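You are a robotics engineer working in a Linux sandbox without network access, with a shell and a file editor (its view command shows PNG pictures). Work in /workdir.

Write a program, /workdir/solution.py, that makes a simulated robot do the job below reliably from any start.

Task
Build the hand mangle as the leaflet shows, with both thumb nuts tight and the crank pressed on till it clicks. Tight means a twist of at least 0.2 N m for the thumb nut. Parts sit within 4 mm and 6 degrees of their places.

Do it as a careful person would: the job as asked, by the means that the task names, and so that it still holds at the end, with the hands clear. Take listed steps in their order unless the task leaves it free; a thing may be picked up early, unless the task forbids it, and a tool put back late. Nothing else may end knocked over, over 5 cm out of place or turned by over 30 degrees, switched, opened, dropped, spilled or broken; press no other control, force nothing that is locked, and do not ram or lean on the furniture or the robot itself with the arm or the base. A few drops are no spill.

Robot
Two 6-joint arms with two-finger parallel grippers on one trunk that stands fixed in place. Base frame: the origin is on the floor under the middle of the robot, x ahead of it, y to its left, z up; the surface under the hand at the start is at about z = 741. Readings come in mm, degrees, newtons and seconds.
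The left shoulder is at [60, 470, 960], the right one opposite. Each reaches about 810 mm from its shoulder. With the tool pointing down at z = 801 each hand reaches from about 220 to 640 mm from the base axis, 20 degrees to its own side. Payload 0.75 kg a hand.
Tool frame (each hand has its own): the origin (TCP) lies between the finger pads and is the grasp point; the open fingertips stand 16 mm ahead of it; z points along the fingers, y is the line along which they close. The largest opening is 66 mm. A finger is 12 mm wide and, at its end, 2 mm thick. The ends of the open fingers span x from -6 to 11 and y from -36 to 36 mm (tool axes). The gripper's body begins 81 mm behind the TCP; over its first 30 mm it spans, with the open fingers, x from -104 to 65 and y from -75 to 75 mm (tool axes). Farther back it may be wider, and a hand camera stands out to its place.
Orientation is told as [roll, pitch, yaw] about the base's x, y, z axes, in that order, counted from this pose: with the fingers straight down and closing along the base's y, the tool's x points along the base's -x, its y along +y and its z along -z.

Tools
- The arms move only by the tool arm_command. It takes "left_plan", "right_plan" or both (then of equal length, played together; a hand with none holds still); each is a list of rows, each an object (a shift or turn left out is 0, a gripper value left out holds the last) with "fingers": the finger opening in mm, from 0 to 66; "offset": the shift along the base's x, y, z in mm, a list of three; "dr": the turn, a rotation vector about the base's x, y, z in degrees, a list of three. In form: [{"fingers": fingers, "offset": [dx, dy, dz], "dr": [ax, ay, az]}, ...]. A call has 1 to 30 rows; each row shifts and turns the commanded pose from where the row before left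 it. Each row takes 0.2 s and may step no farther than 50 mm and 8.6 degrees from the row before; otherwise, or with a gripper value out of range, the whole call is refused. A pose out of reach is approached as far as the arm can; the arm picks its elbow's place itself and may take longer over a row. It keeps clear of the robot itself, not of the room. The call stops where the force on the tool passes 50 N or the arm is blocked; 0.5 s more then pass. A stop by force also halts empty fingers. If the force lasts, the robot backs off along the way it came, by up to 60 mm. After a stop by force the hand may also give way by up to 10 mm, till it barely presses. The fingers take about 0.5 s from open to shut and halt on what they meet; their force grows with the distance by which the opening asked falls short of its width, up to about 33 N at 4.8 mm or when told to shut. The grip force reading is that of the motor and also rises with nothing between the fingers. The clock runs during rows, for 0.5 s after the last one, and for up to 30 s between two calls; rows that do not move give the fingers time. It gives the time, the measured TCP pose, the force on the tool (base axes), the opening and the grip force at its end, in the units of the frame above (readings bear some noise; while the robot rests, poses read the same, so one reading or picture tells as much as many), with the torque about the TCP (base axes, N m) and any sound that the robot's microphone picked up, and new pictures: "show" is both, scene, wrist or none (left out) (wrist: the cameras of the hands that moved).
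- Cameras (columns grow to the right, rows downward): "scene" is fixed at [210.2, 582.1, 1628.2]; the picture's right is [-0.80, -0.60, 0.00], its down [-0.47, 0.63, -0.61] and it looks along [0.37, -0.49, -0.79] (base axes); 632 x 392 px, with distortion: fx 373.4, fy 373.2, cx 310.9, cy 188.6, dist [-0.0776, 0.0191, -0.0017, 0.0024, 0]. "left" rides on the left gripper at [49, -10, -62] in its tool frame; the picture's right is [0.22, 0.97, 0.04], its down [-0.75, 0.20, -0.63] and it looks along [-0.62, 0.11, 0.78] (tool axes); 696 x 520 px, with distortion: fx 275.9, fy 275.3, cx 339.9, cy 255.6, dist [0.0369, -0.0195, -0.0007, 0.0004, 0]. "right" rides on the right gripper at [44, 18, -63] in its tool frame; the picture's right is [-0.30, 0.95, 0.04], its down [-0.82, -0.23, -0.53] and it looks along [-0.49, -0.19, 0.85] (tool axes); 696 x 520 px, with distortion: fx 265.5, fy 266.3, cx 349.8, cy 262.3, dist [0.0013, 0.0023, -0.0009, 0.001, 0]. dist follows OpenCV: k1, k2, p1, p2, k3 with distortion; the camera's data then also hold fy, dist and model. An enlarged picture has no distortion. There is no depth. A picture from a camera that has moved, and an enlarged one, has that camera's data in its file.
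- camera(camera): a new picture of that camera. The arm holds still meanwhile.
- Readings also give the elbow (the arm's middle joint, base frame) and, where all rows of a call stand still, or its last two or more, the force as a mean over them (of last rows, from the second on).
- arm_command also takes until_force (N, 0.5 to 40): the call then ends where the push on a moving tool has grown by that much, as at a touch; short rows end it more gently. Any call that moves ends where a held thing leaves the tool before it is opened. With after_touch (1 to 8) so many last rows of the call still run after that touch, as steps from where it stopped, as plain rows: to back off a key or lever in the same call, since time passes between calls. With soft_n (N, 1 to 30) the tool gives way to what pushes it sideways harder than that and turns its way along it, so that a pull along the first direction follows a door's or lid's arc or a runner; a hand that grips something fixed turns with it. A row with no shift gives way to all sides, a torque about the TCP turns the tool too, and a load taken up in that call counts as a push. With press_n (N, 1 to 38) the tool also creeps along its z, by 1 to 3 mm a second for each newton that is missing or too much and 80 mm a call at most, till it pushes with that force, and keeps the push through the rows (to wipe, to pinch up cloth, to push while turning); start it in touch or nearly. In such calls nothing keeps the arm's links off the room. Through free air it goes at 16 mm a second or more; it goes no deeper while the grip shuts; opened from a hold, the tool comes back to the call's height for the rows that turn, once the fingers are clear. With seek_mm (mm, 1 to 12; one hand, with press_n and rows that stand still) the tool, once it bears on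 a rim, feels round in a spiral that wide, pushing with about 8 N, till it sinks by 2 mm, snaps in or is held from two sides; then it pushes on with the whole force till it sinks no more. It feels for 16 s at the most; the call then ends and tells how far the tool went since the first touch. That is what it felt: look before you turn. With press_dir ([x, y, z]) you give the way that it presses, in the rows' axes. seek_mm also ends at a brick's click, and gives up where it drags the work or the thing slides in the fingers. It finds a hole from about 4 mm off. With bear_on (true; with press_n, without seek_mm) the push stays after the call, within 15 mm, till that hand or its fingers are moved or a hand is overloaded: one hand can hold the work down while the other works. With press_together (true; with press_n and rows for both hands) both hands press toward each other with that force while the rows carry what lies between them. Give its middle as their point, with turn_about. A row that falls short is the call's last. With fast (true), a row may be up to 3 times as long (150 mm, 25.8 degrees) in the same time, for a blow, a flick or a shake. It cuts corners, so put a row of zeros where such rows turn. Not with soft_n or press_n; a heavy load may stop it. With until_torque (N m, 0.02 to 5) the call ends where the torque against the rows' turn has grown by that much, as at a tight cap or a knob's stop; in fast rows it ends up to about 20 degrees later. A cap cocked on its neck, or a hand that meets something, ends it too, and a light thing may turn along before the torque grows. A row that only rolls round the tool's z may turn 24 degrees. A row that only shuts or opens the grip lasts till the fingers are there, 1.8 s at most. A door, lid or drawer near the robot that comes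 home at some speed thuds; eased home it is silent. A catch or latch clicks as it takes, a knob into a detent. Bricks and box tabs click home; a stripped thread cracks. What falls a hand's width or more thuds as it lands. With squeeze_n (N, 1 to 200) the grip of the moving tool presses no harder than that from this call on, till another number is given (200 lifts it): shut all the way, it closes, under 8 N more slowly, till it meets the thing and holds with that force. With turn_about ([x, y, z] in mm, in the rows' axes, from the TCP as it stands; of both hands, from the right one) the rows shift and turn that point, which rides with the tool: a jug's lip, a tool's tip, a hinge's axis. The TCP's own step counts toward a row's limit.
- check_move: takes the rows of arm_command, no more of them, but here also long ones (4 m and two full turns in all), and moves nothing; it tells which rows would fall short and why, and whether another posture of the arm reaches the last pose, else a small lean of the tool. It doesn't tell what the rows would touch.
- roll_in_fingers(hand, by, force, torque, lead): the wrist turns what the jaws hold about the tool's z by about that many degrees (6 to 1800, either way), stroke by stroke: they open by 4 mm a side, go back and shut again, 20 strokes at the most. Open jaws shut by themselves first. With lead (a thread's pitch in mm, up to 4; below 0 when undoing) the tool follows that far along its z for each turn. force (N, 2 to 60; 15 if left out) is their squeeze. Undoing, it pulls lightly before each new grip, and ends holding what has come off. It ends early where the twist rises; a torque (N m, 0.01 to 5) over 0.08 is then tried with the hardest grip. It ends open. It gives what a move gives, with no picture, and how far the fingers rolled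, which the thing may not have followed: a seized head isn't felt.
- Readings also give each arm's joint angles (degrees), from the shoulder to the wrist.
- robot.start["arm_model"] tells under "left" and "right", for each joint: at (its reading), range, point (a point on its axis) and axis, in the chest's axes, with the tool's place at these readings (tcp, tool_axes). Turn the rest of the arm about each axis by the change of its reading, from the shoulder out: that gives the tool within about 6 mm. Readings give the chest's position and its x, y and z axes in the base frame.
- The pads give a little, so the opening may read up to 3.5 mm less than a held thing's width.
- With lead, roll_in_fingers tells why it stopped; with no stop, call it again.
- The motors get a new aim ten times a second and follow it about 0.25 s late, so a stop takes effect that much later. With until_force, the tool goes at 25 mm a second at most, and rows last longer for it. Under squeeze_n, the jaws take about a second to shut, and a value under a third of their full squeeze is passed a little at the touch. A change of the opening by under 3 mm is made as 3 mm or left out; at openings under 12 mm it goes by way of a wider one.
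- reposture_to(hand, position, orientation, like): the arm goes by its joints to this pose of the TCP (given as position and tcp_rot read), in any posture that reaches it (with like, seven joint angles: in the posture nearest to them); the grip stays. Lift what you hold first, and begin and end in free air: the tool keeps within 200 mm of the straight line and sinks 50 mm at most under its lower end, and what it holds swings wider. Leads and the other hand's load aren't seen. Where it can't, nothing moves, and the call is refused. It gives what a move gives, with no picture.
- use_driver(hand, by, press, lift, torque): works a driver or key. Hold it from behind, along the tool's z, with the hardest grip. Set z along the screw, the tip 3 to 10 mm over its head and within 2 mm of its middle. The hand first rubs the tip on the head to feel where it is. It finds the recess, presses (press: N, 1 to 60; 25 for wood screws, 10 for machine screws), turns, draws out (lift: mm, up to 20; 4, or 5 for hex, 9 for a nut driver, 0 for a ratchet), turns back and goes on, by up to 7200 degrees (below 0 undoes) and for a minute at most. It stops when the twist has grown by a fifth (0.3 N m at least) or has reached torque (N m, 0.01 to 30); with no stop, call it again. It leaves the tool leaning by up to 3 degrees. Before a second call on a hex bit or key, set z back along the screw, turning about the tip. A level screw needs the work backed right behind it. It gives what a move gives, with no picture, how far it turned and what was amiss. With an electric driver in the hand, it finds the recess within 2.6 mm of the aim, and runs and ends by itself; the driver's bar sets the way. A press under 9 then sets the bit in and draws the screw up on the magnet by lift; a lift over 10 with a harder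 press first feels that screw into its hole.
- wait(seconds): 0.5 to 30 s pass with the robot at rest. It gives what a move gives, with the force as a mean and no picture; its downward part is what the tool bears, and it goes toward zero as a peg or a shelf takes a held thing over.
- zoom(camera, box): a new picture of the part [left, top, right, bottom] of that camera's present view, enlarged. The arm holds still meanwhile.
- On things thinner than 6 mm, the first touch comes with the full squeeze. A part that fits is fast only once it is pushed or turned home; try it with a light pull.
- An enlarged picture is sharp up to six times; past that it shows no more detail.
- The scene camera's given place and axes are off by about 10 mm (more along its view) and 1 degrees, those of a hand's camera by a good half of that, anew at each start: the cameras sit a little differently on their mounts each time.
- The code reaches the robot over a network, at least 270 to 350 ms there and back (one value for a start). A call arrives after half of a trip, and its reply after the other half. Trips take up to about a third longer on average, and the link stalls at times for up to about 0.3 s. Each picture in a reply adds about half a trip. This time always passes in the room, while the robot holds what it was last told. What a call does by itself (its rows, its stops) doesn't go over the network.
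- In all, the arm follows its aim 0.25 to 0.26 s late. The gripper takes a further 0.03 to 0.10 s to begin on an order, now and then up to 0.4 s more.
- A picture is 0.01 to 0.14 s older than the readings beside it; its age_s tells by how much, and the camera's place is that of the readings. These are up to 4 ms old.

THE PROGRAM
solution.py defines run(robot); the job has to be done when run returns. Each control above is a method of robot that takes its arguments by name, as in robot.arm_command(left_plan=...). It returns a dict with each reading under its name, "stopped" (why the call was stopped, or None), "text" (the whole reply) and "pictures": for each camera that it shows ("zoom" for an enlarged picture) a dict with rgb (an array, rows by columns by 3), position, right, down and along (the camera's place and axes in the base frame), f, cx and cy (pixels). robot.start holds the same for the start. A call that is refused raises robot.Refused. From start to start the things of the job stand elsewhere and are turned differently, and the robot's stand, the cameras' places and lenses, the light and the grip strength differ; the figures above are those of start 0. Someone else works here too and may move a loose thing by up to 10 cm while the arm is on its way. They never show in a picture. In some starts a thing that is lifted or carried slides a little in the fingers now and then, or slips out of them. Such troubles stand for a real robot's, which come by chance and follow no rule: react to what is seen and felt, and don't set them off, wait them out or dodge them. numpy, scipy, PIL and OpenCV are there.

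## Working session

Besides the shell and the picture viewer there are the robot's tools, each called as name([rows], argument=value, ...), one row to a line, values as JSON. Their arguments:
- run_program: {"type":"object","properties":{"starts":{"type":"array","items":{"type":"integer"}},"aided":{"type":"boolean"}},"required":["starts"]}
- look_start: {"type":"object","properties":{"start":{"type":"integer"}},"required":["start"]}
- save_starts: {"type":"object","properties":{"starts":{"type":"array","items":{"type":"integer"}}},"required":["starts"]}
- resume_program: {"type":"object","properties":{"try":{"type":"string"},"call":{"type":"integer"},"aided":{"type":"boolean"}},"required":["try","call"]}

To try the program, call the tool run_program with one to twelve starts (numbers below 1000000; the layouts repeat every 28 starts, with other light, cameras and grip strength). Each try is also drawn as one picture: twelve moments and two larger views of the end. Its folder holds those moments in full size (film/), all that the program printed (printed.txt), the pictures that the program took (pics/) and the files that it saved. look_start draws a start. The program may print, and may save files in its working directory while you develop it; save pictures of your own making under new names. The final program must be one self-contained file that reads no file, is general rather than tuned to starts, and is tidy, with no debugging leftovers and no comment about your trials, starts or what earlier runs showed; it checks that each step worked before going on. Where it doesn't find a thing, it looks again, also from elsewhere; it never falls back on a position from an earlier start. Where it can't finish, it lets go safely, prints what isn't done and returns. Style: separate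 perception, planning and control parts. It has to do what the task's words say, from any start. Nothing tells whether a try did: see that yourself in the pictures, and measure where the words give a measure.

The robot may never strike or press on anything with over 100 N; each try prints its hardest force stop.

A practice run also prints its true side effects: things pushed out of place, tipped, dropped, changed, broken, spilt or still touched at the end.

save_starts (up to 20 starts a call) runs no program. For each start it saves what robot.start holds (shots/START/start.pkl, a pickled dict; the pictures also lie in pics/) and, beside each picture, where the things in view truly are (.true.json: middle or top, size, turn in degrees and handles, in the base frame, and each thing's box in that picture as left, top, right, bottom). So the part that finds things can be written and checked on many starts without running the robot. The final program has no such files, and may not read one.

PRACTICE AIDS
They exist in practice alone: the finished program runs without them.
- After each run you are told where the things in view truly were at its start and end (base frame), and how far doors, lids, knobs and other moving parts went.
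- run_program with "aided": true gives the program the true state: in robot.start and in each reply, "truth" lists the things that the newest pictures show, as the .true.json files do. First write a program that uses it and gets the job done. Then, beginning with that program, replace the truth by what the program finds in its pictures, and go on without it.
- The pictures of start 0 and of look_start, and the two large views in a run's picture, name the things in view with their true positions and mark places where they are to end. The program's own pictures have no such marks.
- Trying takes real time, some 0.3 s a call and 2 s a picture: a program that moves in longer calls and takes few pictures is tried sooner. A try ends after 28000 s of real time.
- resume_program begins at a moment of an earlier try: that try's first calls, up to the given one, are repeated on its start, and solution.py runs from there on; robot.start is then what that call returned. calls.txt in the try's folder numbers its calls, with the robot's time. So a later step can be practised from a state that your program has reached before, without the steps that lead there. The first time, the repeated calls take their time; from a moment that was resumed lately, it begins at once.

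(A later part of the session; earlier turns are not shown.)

```bash
cd /workdir; cat src/e2_hand.py src/e3_scene.py
```

```text
# =============================================================================
# Perception: the scene as the robot knows it
# =============================================================================

def tool_reading(reply, name):
    return pose(reply[name + '_position'], Rotation.from_euler('xyz', reply[name + '_tcp_rot'], degrees=True).as_matrix() @ DOWNWARD)


def camera_reading(data):
    return pose(data['position'], Rotation.from_matrix(np.transpose([data['right'], data['down'], data['along']])).as_matrix())


class Hand:
    """Where a hand and its camera truly are, given the readings of its arm."""

    OFFSETS = np.array([1.0, 0.5, 0.5, 2.7, 2.0, 2.3]) * DEG
    WOBBLE = errors(0.8, 0.15)

    def __init__(self, name, start, estimate):
        self.name, self.estimate = name, estimate
        self.linkage = Linkage(np.add(start['arm_model'][name]['point'][1], start['chest position']))
        reading = tool_reading(start, name)
        self.mount = inverse(reading) @ camera_reading(start['pictures'][name])
        stand = estimate.add(Frame(None, shift(*self.linkage.shoulder)), errors(3, (0.45, 0.45, 0)))
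        self.joints = estimate.add(Joints(stand, self.linkage, self.linkage.joints(reading)), self.OFFSETS)
        self.tool = estimate.add(Frame(self.joints, np.eye(4)), self.WOBBLE)
        self.camera = estimate.add(Frame(self.tool, self.mount), errors((4, 4, 7), 0.45))
        self.gripper = Gripper(self.mount)
        self.opening = start[name + '_gripper_width']
        self.held = self.grip = self.pinch = None
        self.paint = np.zeros(3)

    def follow(self, reading):
        """Takes in a new reading of the posture."""
        keep = np.exp(-norm(reading - self.joints.reading) / (40 * DEG))
        self.estimate.fade(self.tool, keep, self.WOBBLE)
        self.tool.local = blend(np.eye(4), self.tool.local, keep)
        self.joints.reading = reading

    def posture(self, tool):
        """The reading at which the tool truly has this pose."""
        return self.linkage.joints(inverse(self.joints.footing) @ tool @ inverse(self.tool.local)) - self.joints.offsets

    def tool_at(self, reading):
        return self.joints.footing @ self.linkage.tool(reading + self.joints.offsets) @ self.tool.local

    @property
    def skew(self):
        """The angle between the pads and the faces that they hold."""
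        return angle_between((self.held.local @ self.grip)[:3, 1], Y)

    @property
    def emptied(self):
        return bool(self.held) and self.opening < 0.4 * self.pinch.width

    def bulk(self):
        """Balls that cover the hand and what it holds, in the tool's frame."""
        skin = apply(self.held.local, self.held.kind.shape.skin) if self.held else np.zeros((0, 3))
        return np.r_[self.gripper.balls(self.opening), np.pad(skin, ((0, 0), (0, 1)))]

    @property
    def solids(self):
        return [solid.placed(self.tool.pose) for solid in self.gripper.solids(self.opening)]

    def screens(self):
        """The fingers in the camera's frame."""
        return [finger.placed(inverse(self.camera.local)) for finger in self.gripper.fingers(self.opening, 1.0)]

    def align_camera(self, pictures):
        """Finds how the camera sits from the fingers, which alone stay sharp in the mean of several pictures."""
        mean = dict(pictures[0], rgb=np.mean([data['rgb'] for data in pictures], 0, np.float32).astype(np.uint8))
        tool = self.tool.pose
        fit = fit_pose([Picture(mean, self.camera.pose)], self.gripper.outline(self.opening), tool, tool[:3, 3],
                       self.estimate.freedom(self.tool, self.camera, tool[:3, 3]))
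        if fit.match < 0.6:
            raise Trouble(f"the {self.name} camera doesn't show its fingers")
        self.estimate.absorb(self.tool, self.camera, fit, errors(0.15, 0.25))
        self.gripper = Gripper(self.camera.local)


class Shot(Picture):
    """A picture from a hand's camera."""

    def __init__(self, hand, data):
        self.hand = hand
        self.reading = hand.linkage.joints(camera_reading(data) @ inverse(hand.mount))
        super().__init__(data, None, hand.screens())
        self.fits = {}
        self.renew()

    def renew(self):
        self.camera = self.hand.tool_at(self.reading) @ self.hand.camera.local

    @contextmanager
    def moment(self):
        """Puts the estimate of the hand back for a while to the posture in which the picture was taken."""
        now = self.hand.joints.reading
        self.hand.follow(self.reading)
        self.renew()
        yield
        self.renew()
        self.hand.follow(now)

    def sight(self, shape, T):
        """How well it would show a placed shape."""
        points = apply(T, corners(shape.vertices.min(0), shape.vertices.max(0)))
        return self.shows(points).mean() * self.focal[0] / norm(self.eye - points.mean(0))


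class Thing(Frame):
    """A thing in the scene; it comes clear when it is raised by its lift.

    It is fast once screwed or clicked on, and missed when a picture or a grip has failed to find it in its place.
    """

    def __init__(self, kind, parent, T):
        super().__init__(parent, inverse(parent.pose) @ T)
        self.kind = kind
        self.seat = self.holder = None
        self.fast = self.missed = False
        self.lift = 30 if kind is POST else 15

    @property
    def loose(self):
        return self.kind not in FLAT and self.seat is None

    @property
    def middle(self):
        return apply(self.pose, self.kind.shape.middle)

    @property
    def tilt(self):
        """Its angle against the way in which it usually lies."""
        return min(angle_between((self.pose @ S)[:3, :3] @ self.kind.downs[0], -Z) for S in self.kind.symmetries)

    @property
    def misfit(self):
        """How far it sits from its seat's place, as a share of what is allowed; a nut may still stand high."""
        place = self.kind.alike(self.seat.place, self.local)
        twist = twist_between(place, self.local, place[:3, 3])
        axle = place[:3, :3] @ self.kind.axle
        twist[2] -= (self.kind is NUT) * np.clip(twist[2], 0, 8)
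        return max(norm(twist[:3]) / 4, norm(twist[3:] - twist[3:] @ axle * axle) / max(6 * DEG, 3 / self.kind.shape.radius))

    @property
    def solids(self):
        return self.kind.shape.placed(self.pose)

    @property
    def skin(self):
        return apply(self.pose, self.kind.shape.skin)

    def correct(self, error):
        axle = self.kind.axle
        super().correct(np.r_[error[:3], error[3:] - error[3:] @ axle * axle])

    def guises(self):
        """Poses that it may have instead: swung round between the pads or on its axle, or like one that it was mistaken for."""
        if self.holder:
            return [self.parent.pose @ turn(Y, angle * DEG, (PAD_MIDDLE, 0, 10)) @ self.local for angle in range(-90, 91, 12)]
        if self.seat:
            return [self.pose @ turn(X, angle * DEG) for angle in range(12, 360, 12) if self.kind is CRANK]
        return [self.pose @ likeness for likeness in self.kind.likenesses]

    def leeway(self):
        """Columns of twists by which it may move all at once: in the fingers, in its seat or on the table."""
        middle, sway = self.middle, min(8.0, 500 / self.kind.shape.radius)
        if self.holder:
            tool = self.holder.tool.pose
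            basis = freedom(middle, (4, 2, 4), (sway / 2, 9, sway / 2), apply(tool, (PAD_MIDDLE, 0, 10)), tool)
        elif self.seat:
            basis = freedom(middle, 2.5, np.array([0.4, 0.4, 0.8]) * sway)
        else:
            basis = freedom(middle, (8, 8, 1.5 * self.loose), np.array([0.3 * self.loose, 0.3 * self.loose, 1]) * sway)
        axle = self.pose[:3, :3] @ self.kind.axle
        basis[3:] -= np.outer(axle, axle @ basis[3:])
        return basis
class Scene:
    """The hands, the table and the things on it."""

    FLOOR = errors(0.3, 0.1)
    LOW, HIGH = np.array([190, -720]), np.array([840, 640])

    def __init__(self, start):
        self.estimate = Estimate()
        self.hands = {name: Hand(name, start, self.estimate) for name in ('left', 'right')}
        self.top = self.estimate.add(Frame(None, shift(z=741)), errors((0, 0, 10), (0.1, 0.1, 0)))
        self.things = []

    @property
    def level(self):
        return self.top.pose[2, 3]

    def the(self, kind):
        return next(thing for thing in self.things if thing.kind is kind)

    def other(self, hand):
        return next(other for other in self.hands.values() if other is not hand)

    def part_in(self, seat):
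        return next((thing for thing in self.things if thing.seat is seat), None)

    def lying(self):
        return [thing for thing in self.things if thing.loose and not thing.holder]

    def missing(self):
        return list((Counter(STOCK) - Counter(thing.kind for thing in self.things)).elements())

    def add(self, kind, T, doubt):
        self.things.append(self.estimate.add(Thing(kind, self.top, T), doubt))
        return self.things[-1]

    def solids(self, *without):
        return [solid for thing in self.things if thing not in without for solid in thing.solids]

    def bodies(self, *without):
        """The solids that stand out from the table and the boards."""
        return [solid for thing in self.things if thing not in without for solid in thing.solids[thing.kind in FLOORS:]]

    def unsettle(self, thing, share):
        """Allows for a thing having moved by a share of its leeway."""
        self.estimate.loosen({thing: share}, thing.middle, thing.leeway())

    def sway(self):
        """Allows for the base having been nudged, and for the posts having swayed with the parts on them."""
        base = self.the(BASE)
        self.unsettle(base, 0.05)
        stack = {thing: apply(thing.local, thing.kind.shape.vertices) for thing in self.things if thing.seat}
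        for side in (-1, 1):
            shares = {thing: (0.5 + side * points[:, 0].mean() / (2 * POST_X)) * points[:, 2].max() / POST_TOP for thing, points in stack.items()}
            self.estimate.loosen(shares, base.middle, freedom(base.middle, (1.5, 1.5, 0)))
        for thing in stack:
            self.unsettle(thing, 0.1)

    def ground(self, thing):
        """Takes in that a loose thing rests on the table or on a board, where it lies nearly so."""
        kind, middle = thing.kind, thing.middle
        shadow = apply(thing.pose, kind.shape.vertices) * (1, 1, 0) + (self.level + 1) * Z
        on_board = np.any([self.the(board).solids[0].distance(shadow) < 0 for board in BOARDS], 0).mean()
        rise = self.level + BOARD * on_board + apply(kind.rest(kind.downs[0]), kind.shape.middle)[2] - middle[2]
        if on_board in (0, 1) and thing.tilt < 10 * DEG and abs(rise) < 9 and kind not in (WASHER, CRANK):
            self.estimate.absorb(thing, self.top, Fit(shift(z=rise) @ thing.pose, middle, np.diag(errors(2 * Z))), errors())

    def grasp(self, hand, thing, grip, pinch):
        """From now on the thing moves with the hand, whose fingers have squared and centred it."""
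        self.estimate.hand_over(thing, hand.tool)
        hand.held, hand.grip, hand.pinch, thing.holder, thing.seat = thing, grip, pinch, hand, None
        skew, touch = hand.skew, apply(thing.local @ grip, (PAD_MIDDLE, 0, FINGERTIP - pinch.depth))
        thing.local = shift(y=-touch[1]) @ turn(unit(np.cross((thing.local @ grip)[:3, 1], Y)), skew, touch) @ thing.local
        self.unsettle(thing, 0.3 + min(skew / (12 * DEG), 1))

    def release(self, hand, T, seat=None):
        """From now on the held thing rests near this pose, on the table or in a seat."""
        thing = hand.held
        self.estimate.hand_over(thing, self.the(BASE) if seat else self.top)
        hand.held, thing.holder, thing.seat = None, None, seat
        thing.local, thing.lift = inverse(thing.parent.pose) @ T, max(thing.lift, seat.way[2] if seat else 0)
        self.unsettle(thing, 0.4)

    def drop(self, hand):
        """Notes that the held thing has fallen out of a hand, to somewhere near the table below."""
        thing = hand.held
        self.release(hand, shift(*thing.middle[:2], self.level) @ thing.kind.rest(thing.kind.downs[0]))
        thing.missed = True

    def refit(self, shot, thing, least=20, jumpy=False):
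        """Corrects the estimate if a picture shows a thing, and returns the fit, or None if it is out of view.

        A jumpy thing is also looked for within its leeway.
        """
        kind, pivot, camera = thing.kind, thing.middle, shot.hand.camera
        giver = thing.holder.solids if thing.holder is self.other(shot.hand) else []
        with shot.moment():
            screens = self._in_the_way(self.bodies(thing) + giver, [shot], pivot, kind.shape.radius)
            basis = 1.3 * self.estimate.freedom(thing, camera, pivot)
            fit = fit_pose([shot], kind.shape, thing.pose, pivot, basis, screens)
            if fit.count < least:
                return None
            if jumpy and fit.match < 0.8:
                wide = np.c_[basis, thing.leeway()]
                other = fit_pose([shot], kind.shape, thing.pose, pivot, np.linalg.cholesky(wide @ wide.T), screens, 4)
                if other.count > 0.7 * fit.count and other.match > max(fit.match + 0.08, kind.least_match + 0.04):
                    self.unsettle(thing, 1)
                    fit = other
            if kind.shown_by(fit):
                shot.fits[thing] = fit.placed(inverse(shot.camera))
                self.estimate.absorb(thing, camera, fit, self.FLOOR)
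        return fit

    def reconsider(self, shots, thing):
        """Tries the other poses that a thing may have; returns True if one of them is taken for being clearly better."""
        shape, poses = thing.kind.shape, [thing.pose, *thing.guises()]
        if len(poses) == 1:
            return False
        screens = self._in_the_way(self.bodies(thing), shots, thing.middle, 2 * shape.radius)
        pivots = [apply(T, shape.middle) for T in poses]
        fits = [fit_pose(shots, shape, T, pivot, freedom(pivot, 4, 4), screens) for T, pivot in zip(poses, pivots)]
        merits = self._merits(shots, thing.kind, fits, screens) * [fit.count / (fit.count + 20) for fit in fits]
        best = fits[merits.argmax()]
        if merits.max() < merits[0] + 0.1 or best.match < max(fits[0].match, thing.kind.least_match + 0.1):
            return False
        thing.local = inverse(thing.parent.pose) @ best.pose
        self.estimate.fade(thing, 0, errors(2, 3))
        return True

    def observe(self, shot, *wanted):
        """Takes in a picture from the work; returns those of the wanted things that are missed.

        The base is judged together with the parts on it.
        """
        hand, base = shot.hand, self.the(BASE)
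        if hand.held:
            self.unsettle(hand.held, 0.1)
        near = [thing for thing in self.things if thing.kind not in FLAT and norm(thing.skin - hand.tool.pose[:3, 3], axis=1).min() < 110]
        evidence = 0.0
        for thing in dict.fromkeys([base, *wanted, *near]):
            if thing in wanted and thing in self.lying():
                self.reconsider([shot], thing)
            fit = self.refit(shot, thing, 60 if thing is base else 20, thing in wanted)
            if fit and thing in wanted and not thing.kind.shown_by(fit) and self.reconsider([shot], thing):
                fit = self.refit(shot, thing)
            if not fit:
                continue
            if thing in wanted and thing is not base:
                thing.missed = not thing.kind.shown_by(fit)
                if thing in self.lying() and not thing.missed:
                    self.ground(thing)
            elif thing.loose:
                thing.missed |= fit.count > 150 and fit.match < 0.25
            else:
                evidence += fit.count * (fit.match - thing.kind.least_match)
        base.missed = evidence < -20
        return [thing for thing in wanted if thing.missed]

    def stays(self, shots, thing):
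        """Whether most of the best pictures show a thing in its place."""
        self.unsettle(thing, 0.2)
        views = sorted(shots, key=lambda shot: -shot.sight(thing.kind.shape, thing.pose))[:4]
        if thing.seat:
            self.reconsider(views, thing)
        fits = [self.refit(shot, thing) for shot in views]
        return sum(1 if thing.kind.shown_by(fit) else -1 for fit in fits if fit) >= 0

    def recheck(self, shots):
        """Finds the base and the loose things again; returns the parts that were not in their places."""
        base = self.the(BASE)
        if not self.stays(shots, base):
            field = EdgeField(shots, self.LOW, self.HIGH, self.level, 4)
            base.local = inverse(self.top.pose) @ field.scan(BASE.shape, np.eye(4), 2 * np.pi)[0][1]
            self.unsettle(base, 1)
            if not self.stays(shots, base):
                raise Lost("the base isn't to be seen")
        gone = [thing for thing in self.lying() if thing.missed or not self.stays(shots, thing)]
        return self.find_anew(shots, gone) + [thing for thing in self.things if thing.seat and thing.missed]

    def find_anew(self, shots, gone):
        """Searches the table for these things, and returns them as they are found; one that shows nowhere is kept where it was."""
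        self.things = [thing for thing in self.things if thing not in gone]
        known = len(self.things)
        self.take_stock(shots)
        for thing in gone:
            if thing.kind in self.missing():
                self.things.append(thing)
        return self.things[known:]

    def explore(self, shots):
        """Finds everything for the first time."""
        self.things = []
        self.calibrate(shots)
        self.take_stock(shots)
        if set(self.missing()) & set(BOARDS):
            self.things = []
            raise Lost("a board isn't to be seen")
        self.settle(shots)
        self.find_table(shots)

    def settle(self, shots):
        """Works the estimate out anew from the fits in pictures of a scene that stood still."""
        for _ in range(2):
            self.estimate.restart()
            for shot in shots:
                with shot.moment():
                    for thing, fit in shot.fits.items():
                        self.estimate.absorb(thing, shot.hand.camera, fit.placed(shot.camera), self.FLOOR)
                        shot.renew()
            for thing in self.lying():
                self.ground(thing)
        for shot in shots:
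            shot.renew()

    def calibrate(self, shots):
        """Finds the base, and from its many views how far the arms' readings are off."""
        shape = BASE.shape
        ahead = upright(*(self.LOW + self.HIGH) / 2, self.level, np.pi / 2)
        for first in sorted(shots, key=lambda shot: -shot.sight(shape, ahead)):
            T = EdgeField([first], self.LOW, self.HIGH, self.level, 5).scan(shape, np.eye(4), 2 * np.pi)[0][1]
            fit = fit_pose([first], shape, T, T[:3, 3], freedom(T[:3, 3], 12, 3))
            if fit.match > 0.62:
                break
        else:
            raise Trouble("the base isn't to be seen")
        base = self.add(BASE, upright(*fit.pose[:2, 3], self.level, yaw_of(fit.pose)), errors((40, 40, 0), (0, 0, 8)))
        for shot in sorted(shots, key=lambda shot: (shot is not first, -shot.sight(shape, base.pose))):
            self.refit(shot, base, 60)
        self.settle(shots)
        for hand in self.hands.values():
            own = [shot for shot in shots if shot.hand is hand and shot.fits]
            if len(own) < 4:
                raise Trouble(f'the {hand.name} camera shows the base too seldom')
            hand.paint = self._tint(own, apply(base.pose, shape.core))

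    @staticmethod
    def _tint(shots, points, screens=()):
        tints = []
        for shot in shots:
            seen = shot.shows(points, screens)
            if seen.mean() > 0.4:
                tints.append(np.log(np.median(shot.sample(shot.rgb, shot.pixels(points[seen])), 0) + 8) - shot.hand.paint)
        return np.median(tints, 0) if tints else np.full(3, np.nan)

    def _off_colour(self, shots, kind, T, screens):
        """What to take off a fit's match for a colour that isn't the kind's."""
        red, green, blue = self._tint(shots, apply(T, kind.shape.core), screens)
        if kind.colour is None or np.isnan(green):
            return 0.0
        return 0.02 * max(0.0, norm((np.r_[green, red - green, blue - green] - kind.colour) / (0.3, 0.12, 0.16)) ** 2 - 4)

    @staticmethod
    def _in_the_way(solids, shots, centre, radius):
        """The solids that may hide something of a ball from these pictures."""
        centres = np.reshape([solid.ball[0] for solid in solids], (-1, 3))
        radii = np.array([solid.ball[1] for solid in solids])
        near = np.zeros(len(solids), bool)
        for shot in shots:
            line = centre - shot.eye
            share = np.clip((centres - shot.eye) @ line / (line @ line), 0, 1)
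            near |= norm(shot.eye + share[:, None] * line - centres, axis=1) < radii + radius
        return list(itertools.compress(solids, near))

    @staticmethod
    def _merits(shots, kind, fits, screens):
        """The matches of rival fits; among the best ones, the kind's mark adds or takes off."""
        merits = np.array([fit.match for fit in fits])
        for number in np.flatnonzero(merits > merits.max() - 0.15) if kind.mark else ():
            T, pivot = fits[number].pose, fits[number].pivot
            mark = refine_pose(shots, kind.mark, T, T, pivot, freedom(pivot, 0.2, 20 / kind.shape.radius), screens + kind.shape.placed(T), (3,))
            merits[number] += (mark.match - 0.3) * mark.count / (mark.count + 10)
        return merits

    def _try_out(self, shots, kind, T, others, least):
        """The fit of a kind of thing near a pose, turned round as it fits best, and its merit."""
        shape, pivot = kind.shape, apply(T, kind.shape.middle)
        shots = sorted(shots, key=lambda shot: -shot.sight(shape, T))[:5]
        screens = self._in_the_way(others, shots, pivot, shape.radius)
        off_colour = self._off_colour(shots, kind, T, screens)
        if off_colour > 0.85 - least or any(solid.distance(apply(T, shape.core)).min() < -2 for solid in screens):
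            return None, 0.0
        basis = freedom(pivot, (4, 4, 0), (0, 0, 2)) if kind in FLAT else freedom(pivot, (2, 2, 1.2), min(6, 200 / shape.radius))
        fits = [fit_pose(shots, shape, T, pivot, basis, screens, 1)]
        if fits[0].match - off_colour < least - 0.12:
            return None, 0.0
        fits += [fit_pose(shots, shape, fits[0].pose @ likeness, pivot, basis / 2, screens, 0) for likeness in kind.likenesses]
        merits = self._merits(shots, kind, fits, screens) - off_colour - [0.2 * ((fit.pose @ inverse(T))[2, 2] < 0.5) for fit in fits]
        best = fits[merits.argmax()]
        return (best, merits.max()) if best.match - off_colour > least else (None, 0.0)

    def search(self, field, kind, hard, instead=None, near=None):
        """The best fit of a kind of thing where no known thing is, or None; instead names a thing that has gone.

        A hard search tries more places and all the ways in which it can lie, and is content with less.
        """
        boards = [thing for thing in self.things if thing.kind in BOARDS]
        shape, others = kind.shape, self.bodies(instead, *(boards if kind in (POST, WASHER) else ()))
        if kind in BOARDS:
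            others = [board.solids[0] for board in boards]
        heights = (0,) if kind in FLAT else (0, BOARD, PEG) if kind is WASHER else (0, BOARD)
        least = 0.15 if kind in FIXTURES else kind.least_match - 0.03 if hard or shape.radius > 60 else 0.62
        best, most = None, 0.0
        for number, down in enumerate(kind.downs[:None if hard else 1]):
            tries = 16 if hard and not number else 4
            for score, T in field.scan(shape, kind.rest(down), kind.span(down), heights, tries, others, near):
                score -= 0.1 * bool(number)
                if score + 0.8 + 0.4 * bool(kind.mark) > most:
                    fit, merit = self._try_out(field.pictures, kind, T, others, least)
                    if fit and score + merit > most:
                        best, most = fit, score + merit
        return best

    def take_stock(self, shots):
        """Adds what the pictures show of the missing things."""
        for hard in (False, False, True):
            if not self.missing():
                break
            fine = EdgeField(shots, self.LOW, self.HIGH, self.level, known=self.bodies())
            coarse = fine.regridded((100, -800), (1000, 800), 4)
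            for kind in self.missing():
                fit = self.search(coarse if kind.shape.radius > 120 else fine, kind, hard)
                if fit:
                    fixed = kind in FIXTURES
                    doubt = errors((8, 8, 0), (0, 0, 2)) if fixed else errors(2, min(4, 100 / kind.shape.radius))
                    thing = self.add(kind, fit.pose, doubt)
                    for shot in sorted(shots, key=lambda shot: -shot.sight(kind.shape, fit.pose))[:0 if fixed else 5]:
                        self.refit(shot, thing)

    def find_table(self, shots):
        field = EdgeField(shots, (100, -850), (1000, 850), self.level, 5, self.solids())
        near = np.mean([self.the(kind).middle for kind in BOARDS], 0) + 130 * X
        T = field.scan(TABLE.shape, shift(y=-350), 2 * np.pi, near=(near, 110))[0][1]
        self.add(TABLE, T, errors())
```

```bash
cd /workdir; cat src/f3_route.py; sed -n '/^def leaflet_steps/,$p' src/b2_parts.py; grep -n "class Seat" -A22 src/b2_parts.py; cat dev/f.sh dev/x2.py
```

```text
# =============================================================================
# Planning: routes through free air
# =============================================================================

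def stride(linkage, postures):
    """The length of each step between postures, in mm, with turns counted at the rate that the arm allows."""
    tools = linkage.tool(np.asarray(postures))
    cosine = ((tools[1:, :3, :3] * tools[:-1, :3, :3]).sum((1, 2)) - 1) / 2
    return np.maximum(norm(np.diff(tools[:, :3, 3], axis=0), axis=1), np.arccos(np.clip(cosine, -1, 1)) * 50 / (8.6 * DEG))


def joint_line(a, b, hump=0.0):
    """Postures from a to b, with the shoulder raised by the hump half way."""
    shares = np.linspace(0, 1, int((np.abs(b - a) @ (600, 500, 400, 250, 250, 200) + 600 * hump) / 35) + 2)[:, None]
    return a + shares * (b - a) - hump * np.sin(np.pi * shares) * np.eye(6)[1]


def plan_route(scene, hand, start, end):
    """Postures that lead from one to another well clear of things, one for each row of a command."""
    unseen = [] if scene.things else [Solid(corners((200, -800, 0), (1000, 800, scene.level + 220)))]
    room, balls = Room(scene, hand.held, extra=scene.other(hand).solids + unseen), hand.bulk()
    mass = hand.held.kind.mass if hand.held else 0

    def gaps(postures):
        return np.minimum(*room.clearance(hand, hand.tool_at(postures), balls))

    least = min(5.0, gaps(np.array([start, end])).min() - 1.5)
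    stiffest = min(0.2, Linkage.slack(np.array([start, end])).min() - 0.05)

    def cost(postures):
        if Linkage.slack(postures).min() < stiffest:
            return np.inf
        risk = 1 + 40 * shortfall(gaps(postures), Room.FAR, least)
        overload = np.maximum(hand.linkage.burden(postures[1:], mass) - 0.92, 0) if mass > 0.3 else 0
        hoisting = np.sum(overload * np.maximum(-np.diff(postures[:, 1]), 0))
        return (stride(hand.linkage, postures) + 1e-6) @ np.maximum(risk[1:], risk[:-1]) + 1e5 * hoisting

    def exits(q):
        tool = hand.tool_at(q)
        inward = unit((hand.linkage.shoulder - tool[:3, 3]) * (1, 1, 0))
        ways = [q[None]] + [joint_line(q, q - angle * DEG * np.eye(6)[1]) for angle in (10, 20, 35)]
        for way, length in itertools.product((Z, -tool[:3, 2], unit(Z + inward), inward), (50, 120, 200)):
            ways.append(hand.posture(np.array([shift(*way * step) @ tool for step in np.linspace(0, length, length // 20 + 1)])))
        return [(price, way) for price, way in zip(map(cost, ways), ways) if np.isfinite(price)]

    options = []
    for (out_cost, out), (in_cost, into), hump in itertools.product(exits(start), exits(end), np.array([0, 12, 25, 40]) * DEG):
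        between = joint_line(out[-1], into[-1], hump)
        options.append((out_cost + in_cost + stride(hand.linkage, between).sum(), out_cost + in_cost, out, between, into))
    best, route = np.inf, None
    for bound, ends, out, between, into in sorted(options, key=lambda option: option[0]):
        if bound > best - 100:
            break
        total = ends + cost(between)
        if total < best:
            best, route = total, np.r_[out, between, into[::-1]]
    if route is None:
        raise Trouble(f'the {hand.name} arm finds no free route')
    pace = np.clip(2 * gaps(route), 16, 45)
    ticks = np.r_[0, np.cumsum(stride(hand.linkage, route) / np.minimum(pace[1:], pace[:-1]))]
    rows = np.linspace(0, ticks[-1], int(ticks[-1]) + 2)[1:]
    return np.transpose([np.interp(rows, ticks, angles) for angles in route.T])


def plan_vantage(scene, shot, tool, points):
    """A pose near this one from which the camera sees the points past the held part, as this picture shows that."""
    hand = shot.hand
    steps = np.array([(far * np.cos(angle), far * np.sin(angle), up)
                      for far, angle, up in itertools.product((25, 45, 70), np.arange(12) * np.pi / 6, (0, 30))])
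    tools = np.array([shift(*step) @ tool for step in steps])
    then = hand.tool_at(shot.reading)
    held = hand.held.kind.shape.placed(then @ hand.held.local)
    seen = [shot.shows(apply(then @ inverse(T), points), held).mean() for T in tools]
    gaps = np.minimum(*Room(scene, hand.held).clearance(hand, tools, hand.bulk()))
    costs = norm(steps, axis=1) / 300 - seen + shortfall(gaps, 15, 7) + shortfall(Linkage.slack(hand.posture(tools)), 1, 0.3)
    return tools[costs.argmin()] if np.isfinite(costs.min()) else tool


def plan_views(scene, hand, thing, distance, count):
    """Poses from which a hand's camera sees a thing from some distance, from sides as different as can be."""
    if not count:
        return []
    tools = np.array([leaning(0, 0, 0, *angles) for angles in itertools.product(range(0, 360, 30), (10, 35, 60), range(0, 360, 45))])
    rays = (tools @ hand.camera.local)[:, :3, :3] @ unit((0, -0.3, 1))
    eyes = thing.middle - distance * rays
    tools[:, :3, 3] = eyes - (tools @ hand.camera.local)[:, :3, 3]
    good = (Linkage.slack(hand.posture(tools)) > 0.6) & (lean_of(rays) < 55 * DEG)
    if good.any():
        good[good] = np.minimum(*Room(scene, hand.held).clearance(hand, tools[good], hand.bulk())) > 20
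    screens, points = scene.bodies(thing), apply(thing.pose, thing.kind.shape.core)
    merits = np.array([1 - np.any([solid.hides(points, eye, -1) for solid in screens], 0).mean() for eye in eyes[good]])
    views, taken = [], [unit(thing.middle - hand.camera.pose[:3, 3])]
    for _ in range(min(count, good.sum())):
        best = (merits - (rays[good] @ np.transpose(taken)).max(1)).argmax()
        views.append(tools[good][best])
        taken.append(rays[good][best])
    return views
def leaflet_steps():
    """The seats of each step, in the leaflet's order."""
    def pair(kind, z, *entry):
        return [Seat(kind, shift(x, POST_Y, z), (POST_TOP + 1 - z) * Z, POST, *entry) for x in (-POST_X, POST_X)]

    def roller(kind, z, bearing):
        return [Seat(kind, shift(0, AXLE_Y, z), 9 * Z, bearing)]

    pan = Seat(PAN, shift(0, AXLE_Y, 12), 5 * Z)
    posts = [Seat(POST, shift(x, POST_Y, 12), 32 * Z, spare=3) for x in (-POST_X, POST_X)]
    bar = Seat(BAR, shift(0, POST_Y, 172.5), (POST_TOP - 171) * Z, POST)
    crank = Seat(CRANK, shift(149.5, AXLE_Y, 77.3), 13 * X, LONG_ROLLER, [shift(-10) @ turn(X, angle * DEG) for angle in range(-150, 181, 30)])
    shelf = Seat(SHELF, shift(0, -50, 84), 13 * Z, None, [shift(z=4) @ turn(X, 12 * DEG)])
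    return [[pan], posts, pair(BEECH, 44.5), roller(LONG_ROLLER, 77.3, BEECH), pair(RED, 77.5), roller(SHORT_ROLLER, 121.3, RED),
            pair(BLACK, 121.5), pair(SPRING, 144.5, [shift(z=2)], 6), [bar], pair(WASHER, 186.5, [shift(z=3)], 6),
            pair(NUT, 190.5, [shift(z=7)], 3.5), [crank], [shelf]]
268:class Seat:
269-    """Where a part goes on the base, and the shift that would take it just clear of there.
270-
271-    guide is the kind of part that it meets first. entries are the poses, against its place, in which it can be let go,
272-    and spare is how far short of them will do.
273-    """
274-    kind: Kind
275-    place: np.ndarray
276-    way: np.ndarray
277-    guide: Kind = None
278-    entries: tuple = (np.eye(4),)
279-    spare: float = 2.0
280-
281-
282-def leaflet_steps():
283-    """The seats of each step, in the leaflet's order."""
284-    def pair(kind, z, *entry):
285-        return [Seat(kind, shift(x, POST_Y, z), (POST_TOP + 1 - z) * Z, POST, *entry) for x in (-POST_X, POST_X)]
286-
287-    def roller(kind, z, bearing):
288-        return [Seat(kind, shift(0, AXLE_Y, z), 9 * Z, bearing)]
289-
290-    pan = Seat(PAN, shift(0, AXLE_Y, 12), 5 * Z)
# f.sh run from to [from to ...]
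r=$1; shift; while [ $# -gt 0 ]; do bash /workdir/dev/lg.sh $r $1 $2 | cut -c1-${W:-130} | grep -vE "^ #[0-9]+ [LR][0-9]+ z[0-9]+ F-?[0-9]+ *$|^CK|^TROU" | sed -E "s/'stopped': 'stopped in //; s/; the commanded.*//; s/ e\([-0-9,]*\)| e\?//"; shift 2; echo; done
Spy.most=8
def script(job):
    job.build();job.stand_clear()
```

```bash
cd /workdir/dev; cat harness.py | head -150; grep -n "^CK" /workdir/runs/042_start8/*/log.txt /workdir/runs/042_start8/log.txt 2>/dev/null | tail -12; ls /workdir/runs | tail -8
```

```text
# executed after src in the same namespace
import pickle,time,os,sys,traceback,resource
np.set_printoptions(precision=1,suppress=True,linewidth=200)
KINDS={k.name:k for k in STOCK+[BASE,TABLE]}
CLASSES={n:c for n,c in list(globals().items()) if isinstance(c,type) and n in 'Job Arm Servo Scene Hand Thing Frame Joints Estimate Linkage Gripper Solid Shape Seat Pinch Shot Picture Fit Carry Stop Track'.split()}
class _P(pickle.Pickler):
    def persistent_id(s,o):
        if isinstance(o,Kind): return ('k',o.name)
        if isinstance(o,type) and CLASSES.get(o.__name__) is o: return ('c',o.__name__)
        if isinstance(o,(Spy,type({}.values()))): return ('r',0)
        if isinstance(o,np.ndarray) and o.dtype==np.uint8 and o.ndim==3: return ('j',cv2.imencode('.jpg',o,[cv2.IMWRITE_JPEG_QUALITY,96,cv2.IMWRITE_JPEG_SAMPLING_FACTOR,cv2.IMWRITE_JPEG_SAMPLING_FACTOR_444])[1].tobytes())
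class _U(pickle.Unpickler):
    def persistent_load(s,p):
        return KINDS[p[1]] if p[0]=='k' else CLASSES[p[1]] if p[0]=='c' else Spy.one if p[0]=='r' else cv2.imdecode(np.frombuffer(p[1],np.uint8),1)
def save(o,f):
    with open(f,'wb') as h: _P(h).dump(o)
def load(f):
    o=_U(open(f,'rb')).load();S=o.scene if isinstance(o,Job) else o[0]
    for h in S.hands.values():
        if h.joints.parent is None:
            h.joints.parent=S.estimate.add(Frame(None,shift(*h.linkage.shoulder)),errors(3,(.45,.45,0)))
            for t in S.lying(): S.estimate.loosen({t:1},t.middle,freedom(t.middle,(0,0,5)));S.ground(t)
    for t in S.things: t.__dict__.setdefault('missed',False)
    return o
def log(*a):
    if Spy.one: print(*a,file=Spy.one.file,flush=True)
    else: print(*a)
D6=np.r_[1,1,1,[1/DEG]*3]
def tw4(t): return '%.1f,%.1f,%.1f'%tuple(t[:3])+(' r%.1f'%(norm(t[3:])/DEG) if norm(t[3:])>.7*DEG else '')
class Spy:
    one=None;troubles=0;most=5
    def __init__(s,robot,n=0):
        s.robot,s.n,s.start,s.Refused,s.truth,s.t=robot,n,robot.start,robot.Refused,[],0;s.file=open('log.txt','w');Spy.one=s
    def __getattr__(s,name):
        def call(**k):
            s.n+=1;r=getattr(s.robot,name)(**k);s.t=r.get('time_s',s.t)
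            with open('calls.pkl','ab') as f: pickle.dump((s.n,name,k,{a:b if a!='pictures' else {c:{x:y for x,y in d.items() if x!='rgb'} for c,d in b.items()} for a,b in r.items()}),f)
            if r.get('pictures'): s.truth=r.get('truth') or []
            if 'time_s' in r:
                for h in ('left','right'):
                    if h+'_plan' in k or k.get('hand')==h:
                        rows=k.get(h+'_plan',[]);o={a:b for a,b in k.items() if '_plan' not in a}
                        snd={a:b for a,b in r.items() if not a.startswith(('left','right','chest')) and a not in('text','time_s','truth','pictures','stops so far') and b and not a.startswith('stopped ')}
                        log('  #%d %s%d'%(s.n,h[0].upper(),len(rows)),'z%.0f'%r[h+'_position'][2],'F%.0f'%r[h+'_ft_force'][2],'w%.1f'%r[h+'_gripper_width'] if any('fingers' in x for x in rows) else '',o or '',snd or '',r['text'][:300] if name!='arm_command' else '')
            return r
        return call
def short(t): return t.kind.name.split()[0 if 'bear' in t.kind.name or 'roll' in t.kind.name else -1]
def truth_err(S,t):
    L=[x for x in (Spy.one.truth if Spy.one else []) if x['name'].endswith(t.kind.name) and 'centre' in x]
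    if not L: return ''
    x=min(L,key=lambda x:norm(t.middle-x['centre']));e=t.middle-x['centre']
    return 'e(%.0f,%.0f,%.0f)'%tuple(e) if norm(e)<40 else 'e?'
def patch(cls,name):
    def deco(f):
        old=getattr(cls,name) if isinstance(cls,type) else globals()[name]
        new=lambda *a,**k:f(old,*a,**k)
        setattr(cls,name,new) if isinstance(cls,type) else globals().__setitem__(name,new)
    return deco
_fits=[];_notes=[]
@patch(None,'fit_pose')
def _(old,*a,**k):
    f=old(*a,**k);_fits.append(f);del _fits[:-3];return f
@patch(Scene,'refit')
def _(old,S,shot,t,*a,**k):
    del _fits[:];before=inverse(shot.hand.tool_at(shot.reading))@t.pose;v=old(S,shot,t,*a,**k)
    if v is not None:
        tw=twist_between(before,inverse(shot.hand.tool_at(shot.reading))@t.pose,apply(before,t.kind.shape.middle))
        _notes.append((t,'%s%s %s/%d'%(short(t),'*' if t.holder else '','>'.join(dict.fromkeys('%d'%(100*f.match) for f in _fits)),_fits[0].count)+(' d%.1f,%.1f'%(norm(tw[:3]),norm(tw[3:])/DEG) if norm(tw*D6)>.8 else '')));del _notes[:-30]
    return v
@patch(Scene,'observe')
def _(old,S,shot,*wanted):
    n=Spy.one.n if Spy.one else 0
    if n: save((S,shot,wanted),'look_%04d.pkl'%n)
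    del _notes[:];t=time.process_time();r=old(S,shot,*wanted)
    log('  #%d'%n,' | '.join(s+(' '+truth_err(S,th) if th in wanted[:1] else '') for th,s in _notes));return r
@patch(Arm,'push')
def _(old,arm,*tools,**k):
    old(arm,*tools,**k);log('      off',tw4(twist_between(tools[-1],arm.hand.tool.pose,tools[-1][:3,3])))
@patch(Arm,'run_up')
def _(old,arm,T,o):
    old(arm,T,o);log('      offR',tw4(twist_between(T,arm.hand.tool.pose,T[:3,3])))
@patch(Servo,'learn')
def _(old,sv,q):
    with open('calls.pkl','ab') as f: pickle.dump((Spy.one.n,'learn',dict(mass=sv.state[-1]),{}),f)
    old(sv,q)
@patch(Servo,'carry')
def _(old,sv,m):
    with open('calls.pkl','ab') as f: pickle.dump((Spy.one.n,'carry',dict(mass=m),{}),f)
    old(sv,m)
@patch(Track,'miss')
def _(old,tr):
    m=old(tr);log('      miss %.1f h %.1f'%(m,tr.height()-tr.length),tw4(twist_between(tr.part(tr.height()),tr.thing.pose,tr.thing.pose[:3,3])));return m
for _n in ('pick','put'):
    @patch(None,_n)
    def _(old,arm,t,c,_n=_n):
        log(_n.upper(),short(t),arm.hand.name,'pinch',c.pinch.point,'skew',np.array(c.source.skew)/DEG,'lean %d/%d'%(lean_of((t.pose@c.grip)[:3,2])/DEG,lean_of((c.goal@c.grip)[:3,2])/DEG),'from',t.pose[:3,3],'to',c.goal[:3,3],'seat' if c.stop.seat else 'table','t%d'%Spy.one.t)
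        r=old(arm,t,c)
        if t.seat: log('   seated',twist_between(t.kind.alike(t.seat.place,t.local),t.local,t.local[:3,3])*D6)
        return r
def checkpoint(job,label):
    save(job,'ck_%04d.pkl'%Spy.one.n);log('CK',Spy.one.n,label)
@patch(Job,'carry')
def _(old,job,t,*a,**k):
    checkpoint(job,short(t));return old(job,t,*a,**k)
_print=print
def print(*a,**k):
    if a and str(a[0])=='Trouble:':
        e=sys.exc_info()[1];w='>'.join(f.name for f in traceback.extract_tb(e.__traceback__) if f.name[0] not in '<_' and f.name not in('attempt','send','command','follow','carry','fill'))
        log('TROUBLE',Spy.one.n,repr(e),w);_print('T',Spy.one.n,str(e)[:90],w);Spy.one.troubles+=1
        if Spy.one.troubles>=Spy.most: raise SystemError('enough')
    else: _print(*a,**k)
for _n in('survey','tighten','hang','make_room'):
    @patch(Job,_n)
    def _(old,job,*a,_n=_n):
        checkpoint(job,_n);return old(job,*a)
for _n in('explore','find_anew'):
    @patch(Scene,_n)
    def _(old,S,shots,*a,_n=_n):
        if a and not a[0] and not S.missing(): return []
        if Spy.one: save((S,shots,*a),'survey_%04d.pkl'%Spy.one.n)
        was=list(S.things);r=old(S,shots,*a)
        log('SURVEY gone',[(short(t),t.middle) for t in was if t not in S.things],'new',[(short(t),t.middle,int(t.tilt/DEG)) for t in S.things if was and t not in was],'missing',[k.name for k in Counter(STOCK)-Counter(t.kind for t in S.things)]);return r
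@patch(None,'hand_over')
def _(old,a,b,t,g,k):
    log('HANDOVER',short(t),a.hand.name,g.pinch.point,k.pinch.point);old(a,b,t,g,k)
@patch(None,'swing')
def _(old,arm,cr,c,a):
    log('SWING',arm.hand.name,c.pinch.point,'%.0f by %.0f'%(swing_of(cr)/DEG,a/DEG));old(arm,cr,c,a)
@patch(None,'slide_base')
def _(old,arms,S,g):
    b=S.the(BASE);f=lambda T:np.r_[T[:2,3],yaw_of(T)/DEG];log('SLIDE',f(b.pose),f(g));old(arms,S,g);log('SLID',f(b.pose))
def harness(robot,script,ck=None):
    spy=Spy(robot,int(ck[-8:-4]) if ck else 0);job=load(ck) if ck else Job(spy)
    for a,b in zip(sum(job.steps,[]),sum(leaflet_steps(),[])): a.__dict__.update(b.__dict__)
    for a in job.arms.values(): a.pair=job.arms.values()
    try: script(job)
    except Exception: e=sys.exc_info()[1];print(repr(e),[(f.name,f.lineno) for f in traceback.extract_tb(e.__traceback__) if f.name[0] not in '<_'],traceback.extract_tb(e.__traceback__)[-1].line)
    _print(list(job.undone())[:3]);checkpoint(job,'end');print('calls',spy.n,'time',spy.t,'cpu %d'%time.process_time(),'MB',resource.getrusage(0).ru_maxrss//1024)
@patch(Track,'arrived')
def _(old,tr):
    r=old(tr);A=inverse(tr.anchor.pose);T=A@tr.thing.pose
    log('      arrived',r,'h %.1f'%tr.height(),twist_between(A@tr.part(0),T,apply(T,tr.thing.kind.shape.middle))*D6);return r
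/workdir/runs/042_start8/log.txt:1388:CK 867 bar
/workdir/runs/042_start8/log.txt:1453:CK 902 washer
/workdir/runs/042_start8/log.txt:1510:CK 936 washer
/workdir/runs/042_start8/log.txt:1570:CK 971 nut
/workdir/runs/042_start8/log.txt:1608:CK 995 nut
/workdir/runs/042_start8/log.txt:1654:CK 1023 tighten
/workdir/runs/042_start8/log.txt:1767:CK 1120 tighten
/workdir/runs/042_start8/log.txt:1845:CK 1187 crank
/workdir/runs/042_start8/log.txt:1928:CK 1239 hang
/workdir/runs/042_start8/log.txt:1999:CK 1286 hang
/workdir/runs/042_start8/log.txt:2016:CK 1297 shelf
/workdir/runs/042_start8/log.txt:2060:CK 1325 end
041_start3
041_start4
041_start5
041_start7
042_start3
042_start4
042_start6
042_start8
```

```bash
cd /workdir; grep -n "CRANK\b" -B1 -A12 src/b2_parts.py | sed -n 1,60p
```

```text
260-             [Pinch((x, 0, 8), Y, 48, 2, abs(x) / 40) for x in (-50, -25, 0, 25, 50)])
261:CRANK = Kind('crank', crank_shape(), (-0.25, 0.05, 0), 0.04, ((-0.03, -1, -0.07), (-0.03, 1, -0.07), (-0.96, 0, -0.27)),
262-             pinches=[Pinch((18, 0, -28), X, 6.5, 5), Pinch((18, 0, -35), X, 6.5, 5, 1), Pinch((6, 0, 0), Z, 24, 4, 6),
263-                      *(Pinch((47, 0, -57.5), axis, 19, 5, 14) for axis in (Y, Z, unit(Y + Z), unit(Y - Z)))])
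264:STOCK = [LEAFLET, *BOARDS, POST, POST, LONG_ROLLER, SHORT_ROLLER, BAR, PAN, SHELF, *2 * [RED, BEECH, BLACK, WASHER, NUT, SPRING], CRANK]
265-
266-
267-@dataclass(eq=False)
268-class Seat:
269-    """Where a part goes on the base, and the shift that would take it just clear of there.
270-
271-    guide is the kind of part that it meets first. entries are the poses, against its place, in which it can be let go,
272-    and spare is how far short of them will do.
273-    """
274-    kind: Kind
275-    place: np.ndarray
276-    way: np.ndarray
--
292-    bar = Seat(BAR, shift(0, POST_Y, 172.5), (POST_TOP - 171) * Z, POST)
293:    crank = Seat(CRANK, shift(149.5, AXLE_Y, 77.3), 13 * X, LONG_ROLLER, [shift(-10) @ turn(X, angle * DEG) for angle in range(-150, 181, 30)])
294-    shelf = Seat(SHELF, shift(0, -50, 84), 13 * Z, None, [shift(z=4) @ turn(X, 12 * DEG)])
295-    return [[pan], posts, pair(BEECH, 44.5), roller(LONG_ROLLER, 77.3, BEECH), pair(RED, 77.5), roller(SHORT_ROLLER, 121.3, RED),
296-            pair(BLACK, 121.5), pair(SPRING, 144.5, [shift(z=2)], 6), [bar], pair(WASHER, 186.5, [shift(z=3)], 6),
297-            pair(NUT, 190.5, [shift(z=7)], 3.5), [crank], [shelf]]
```

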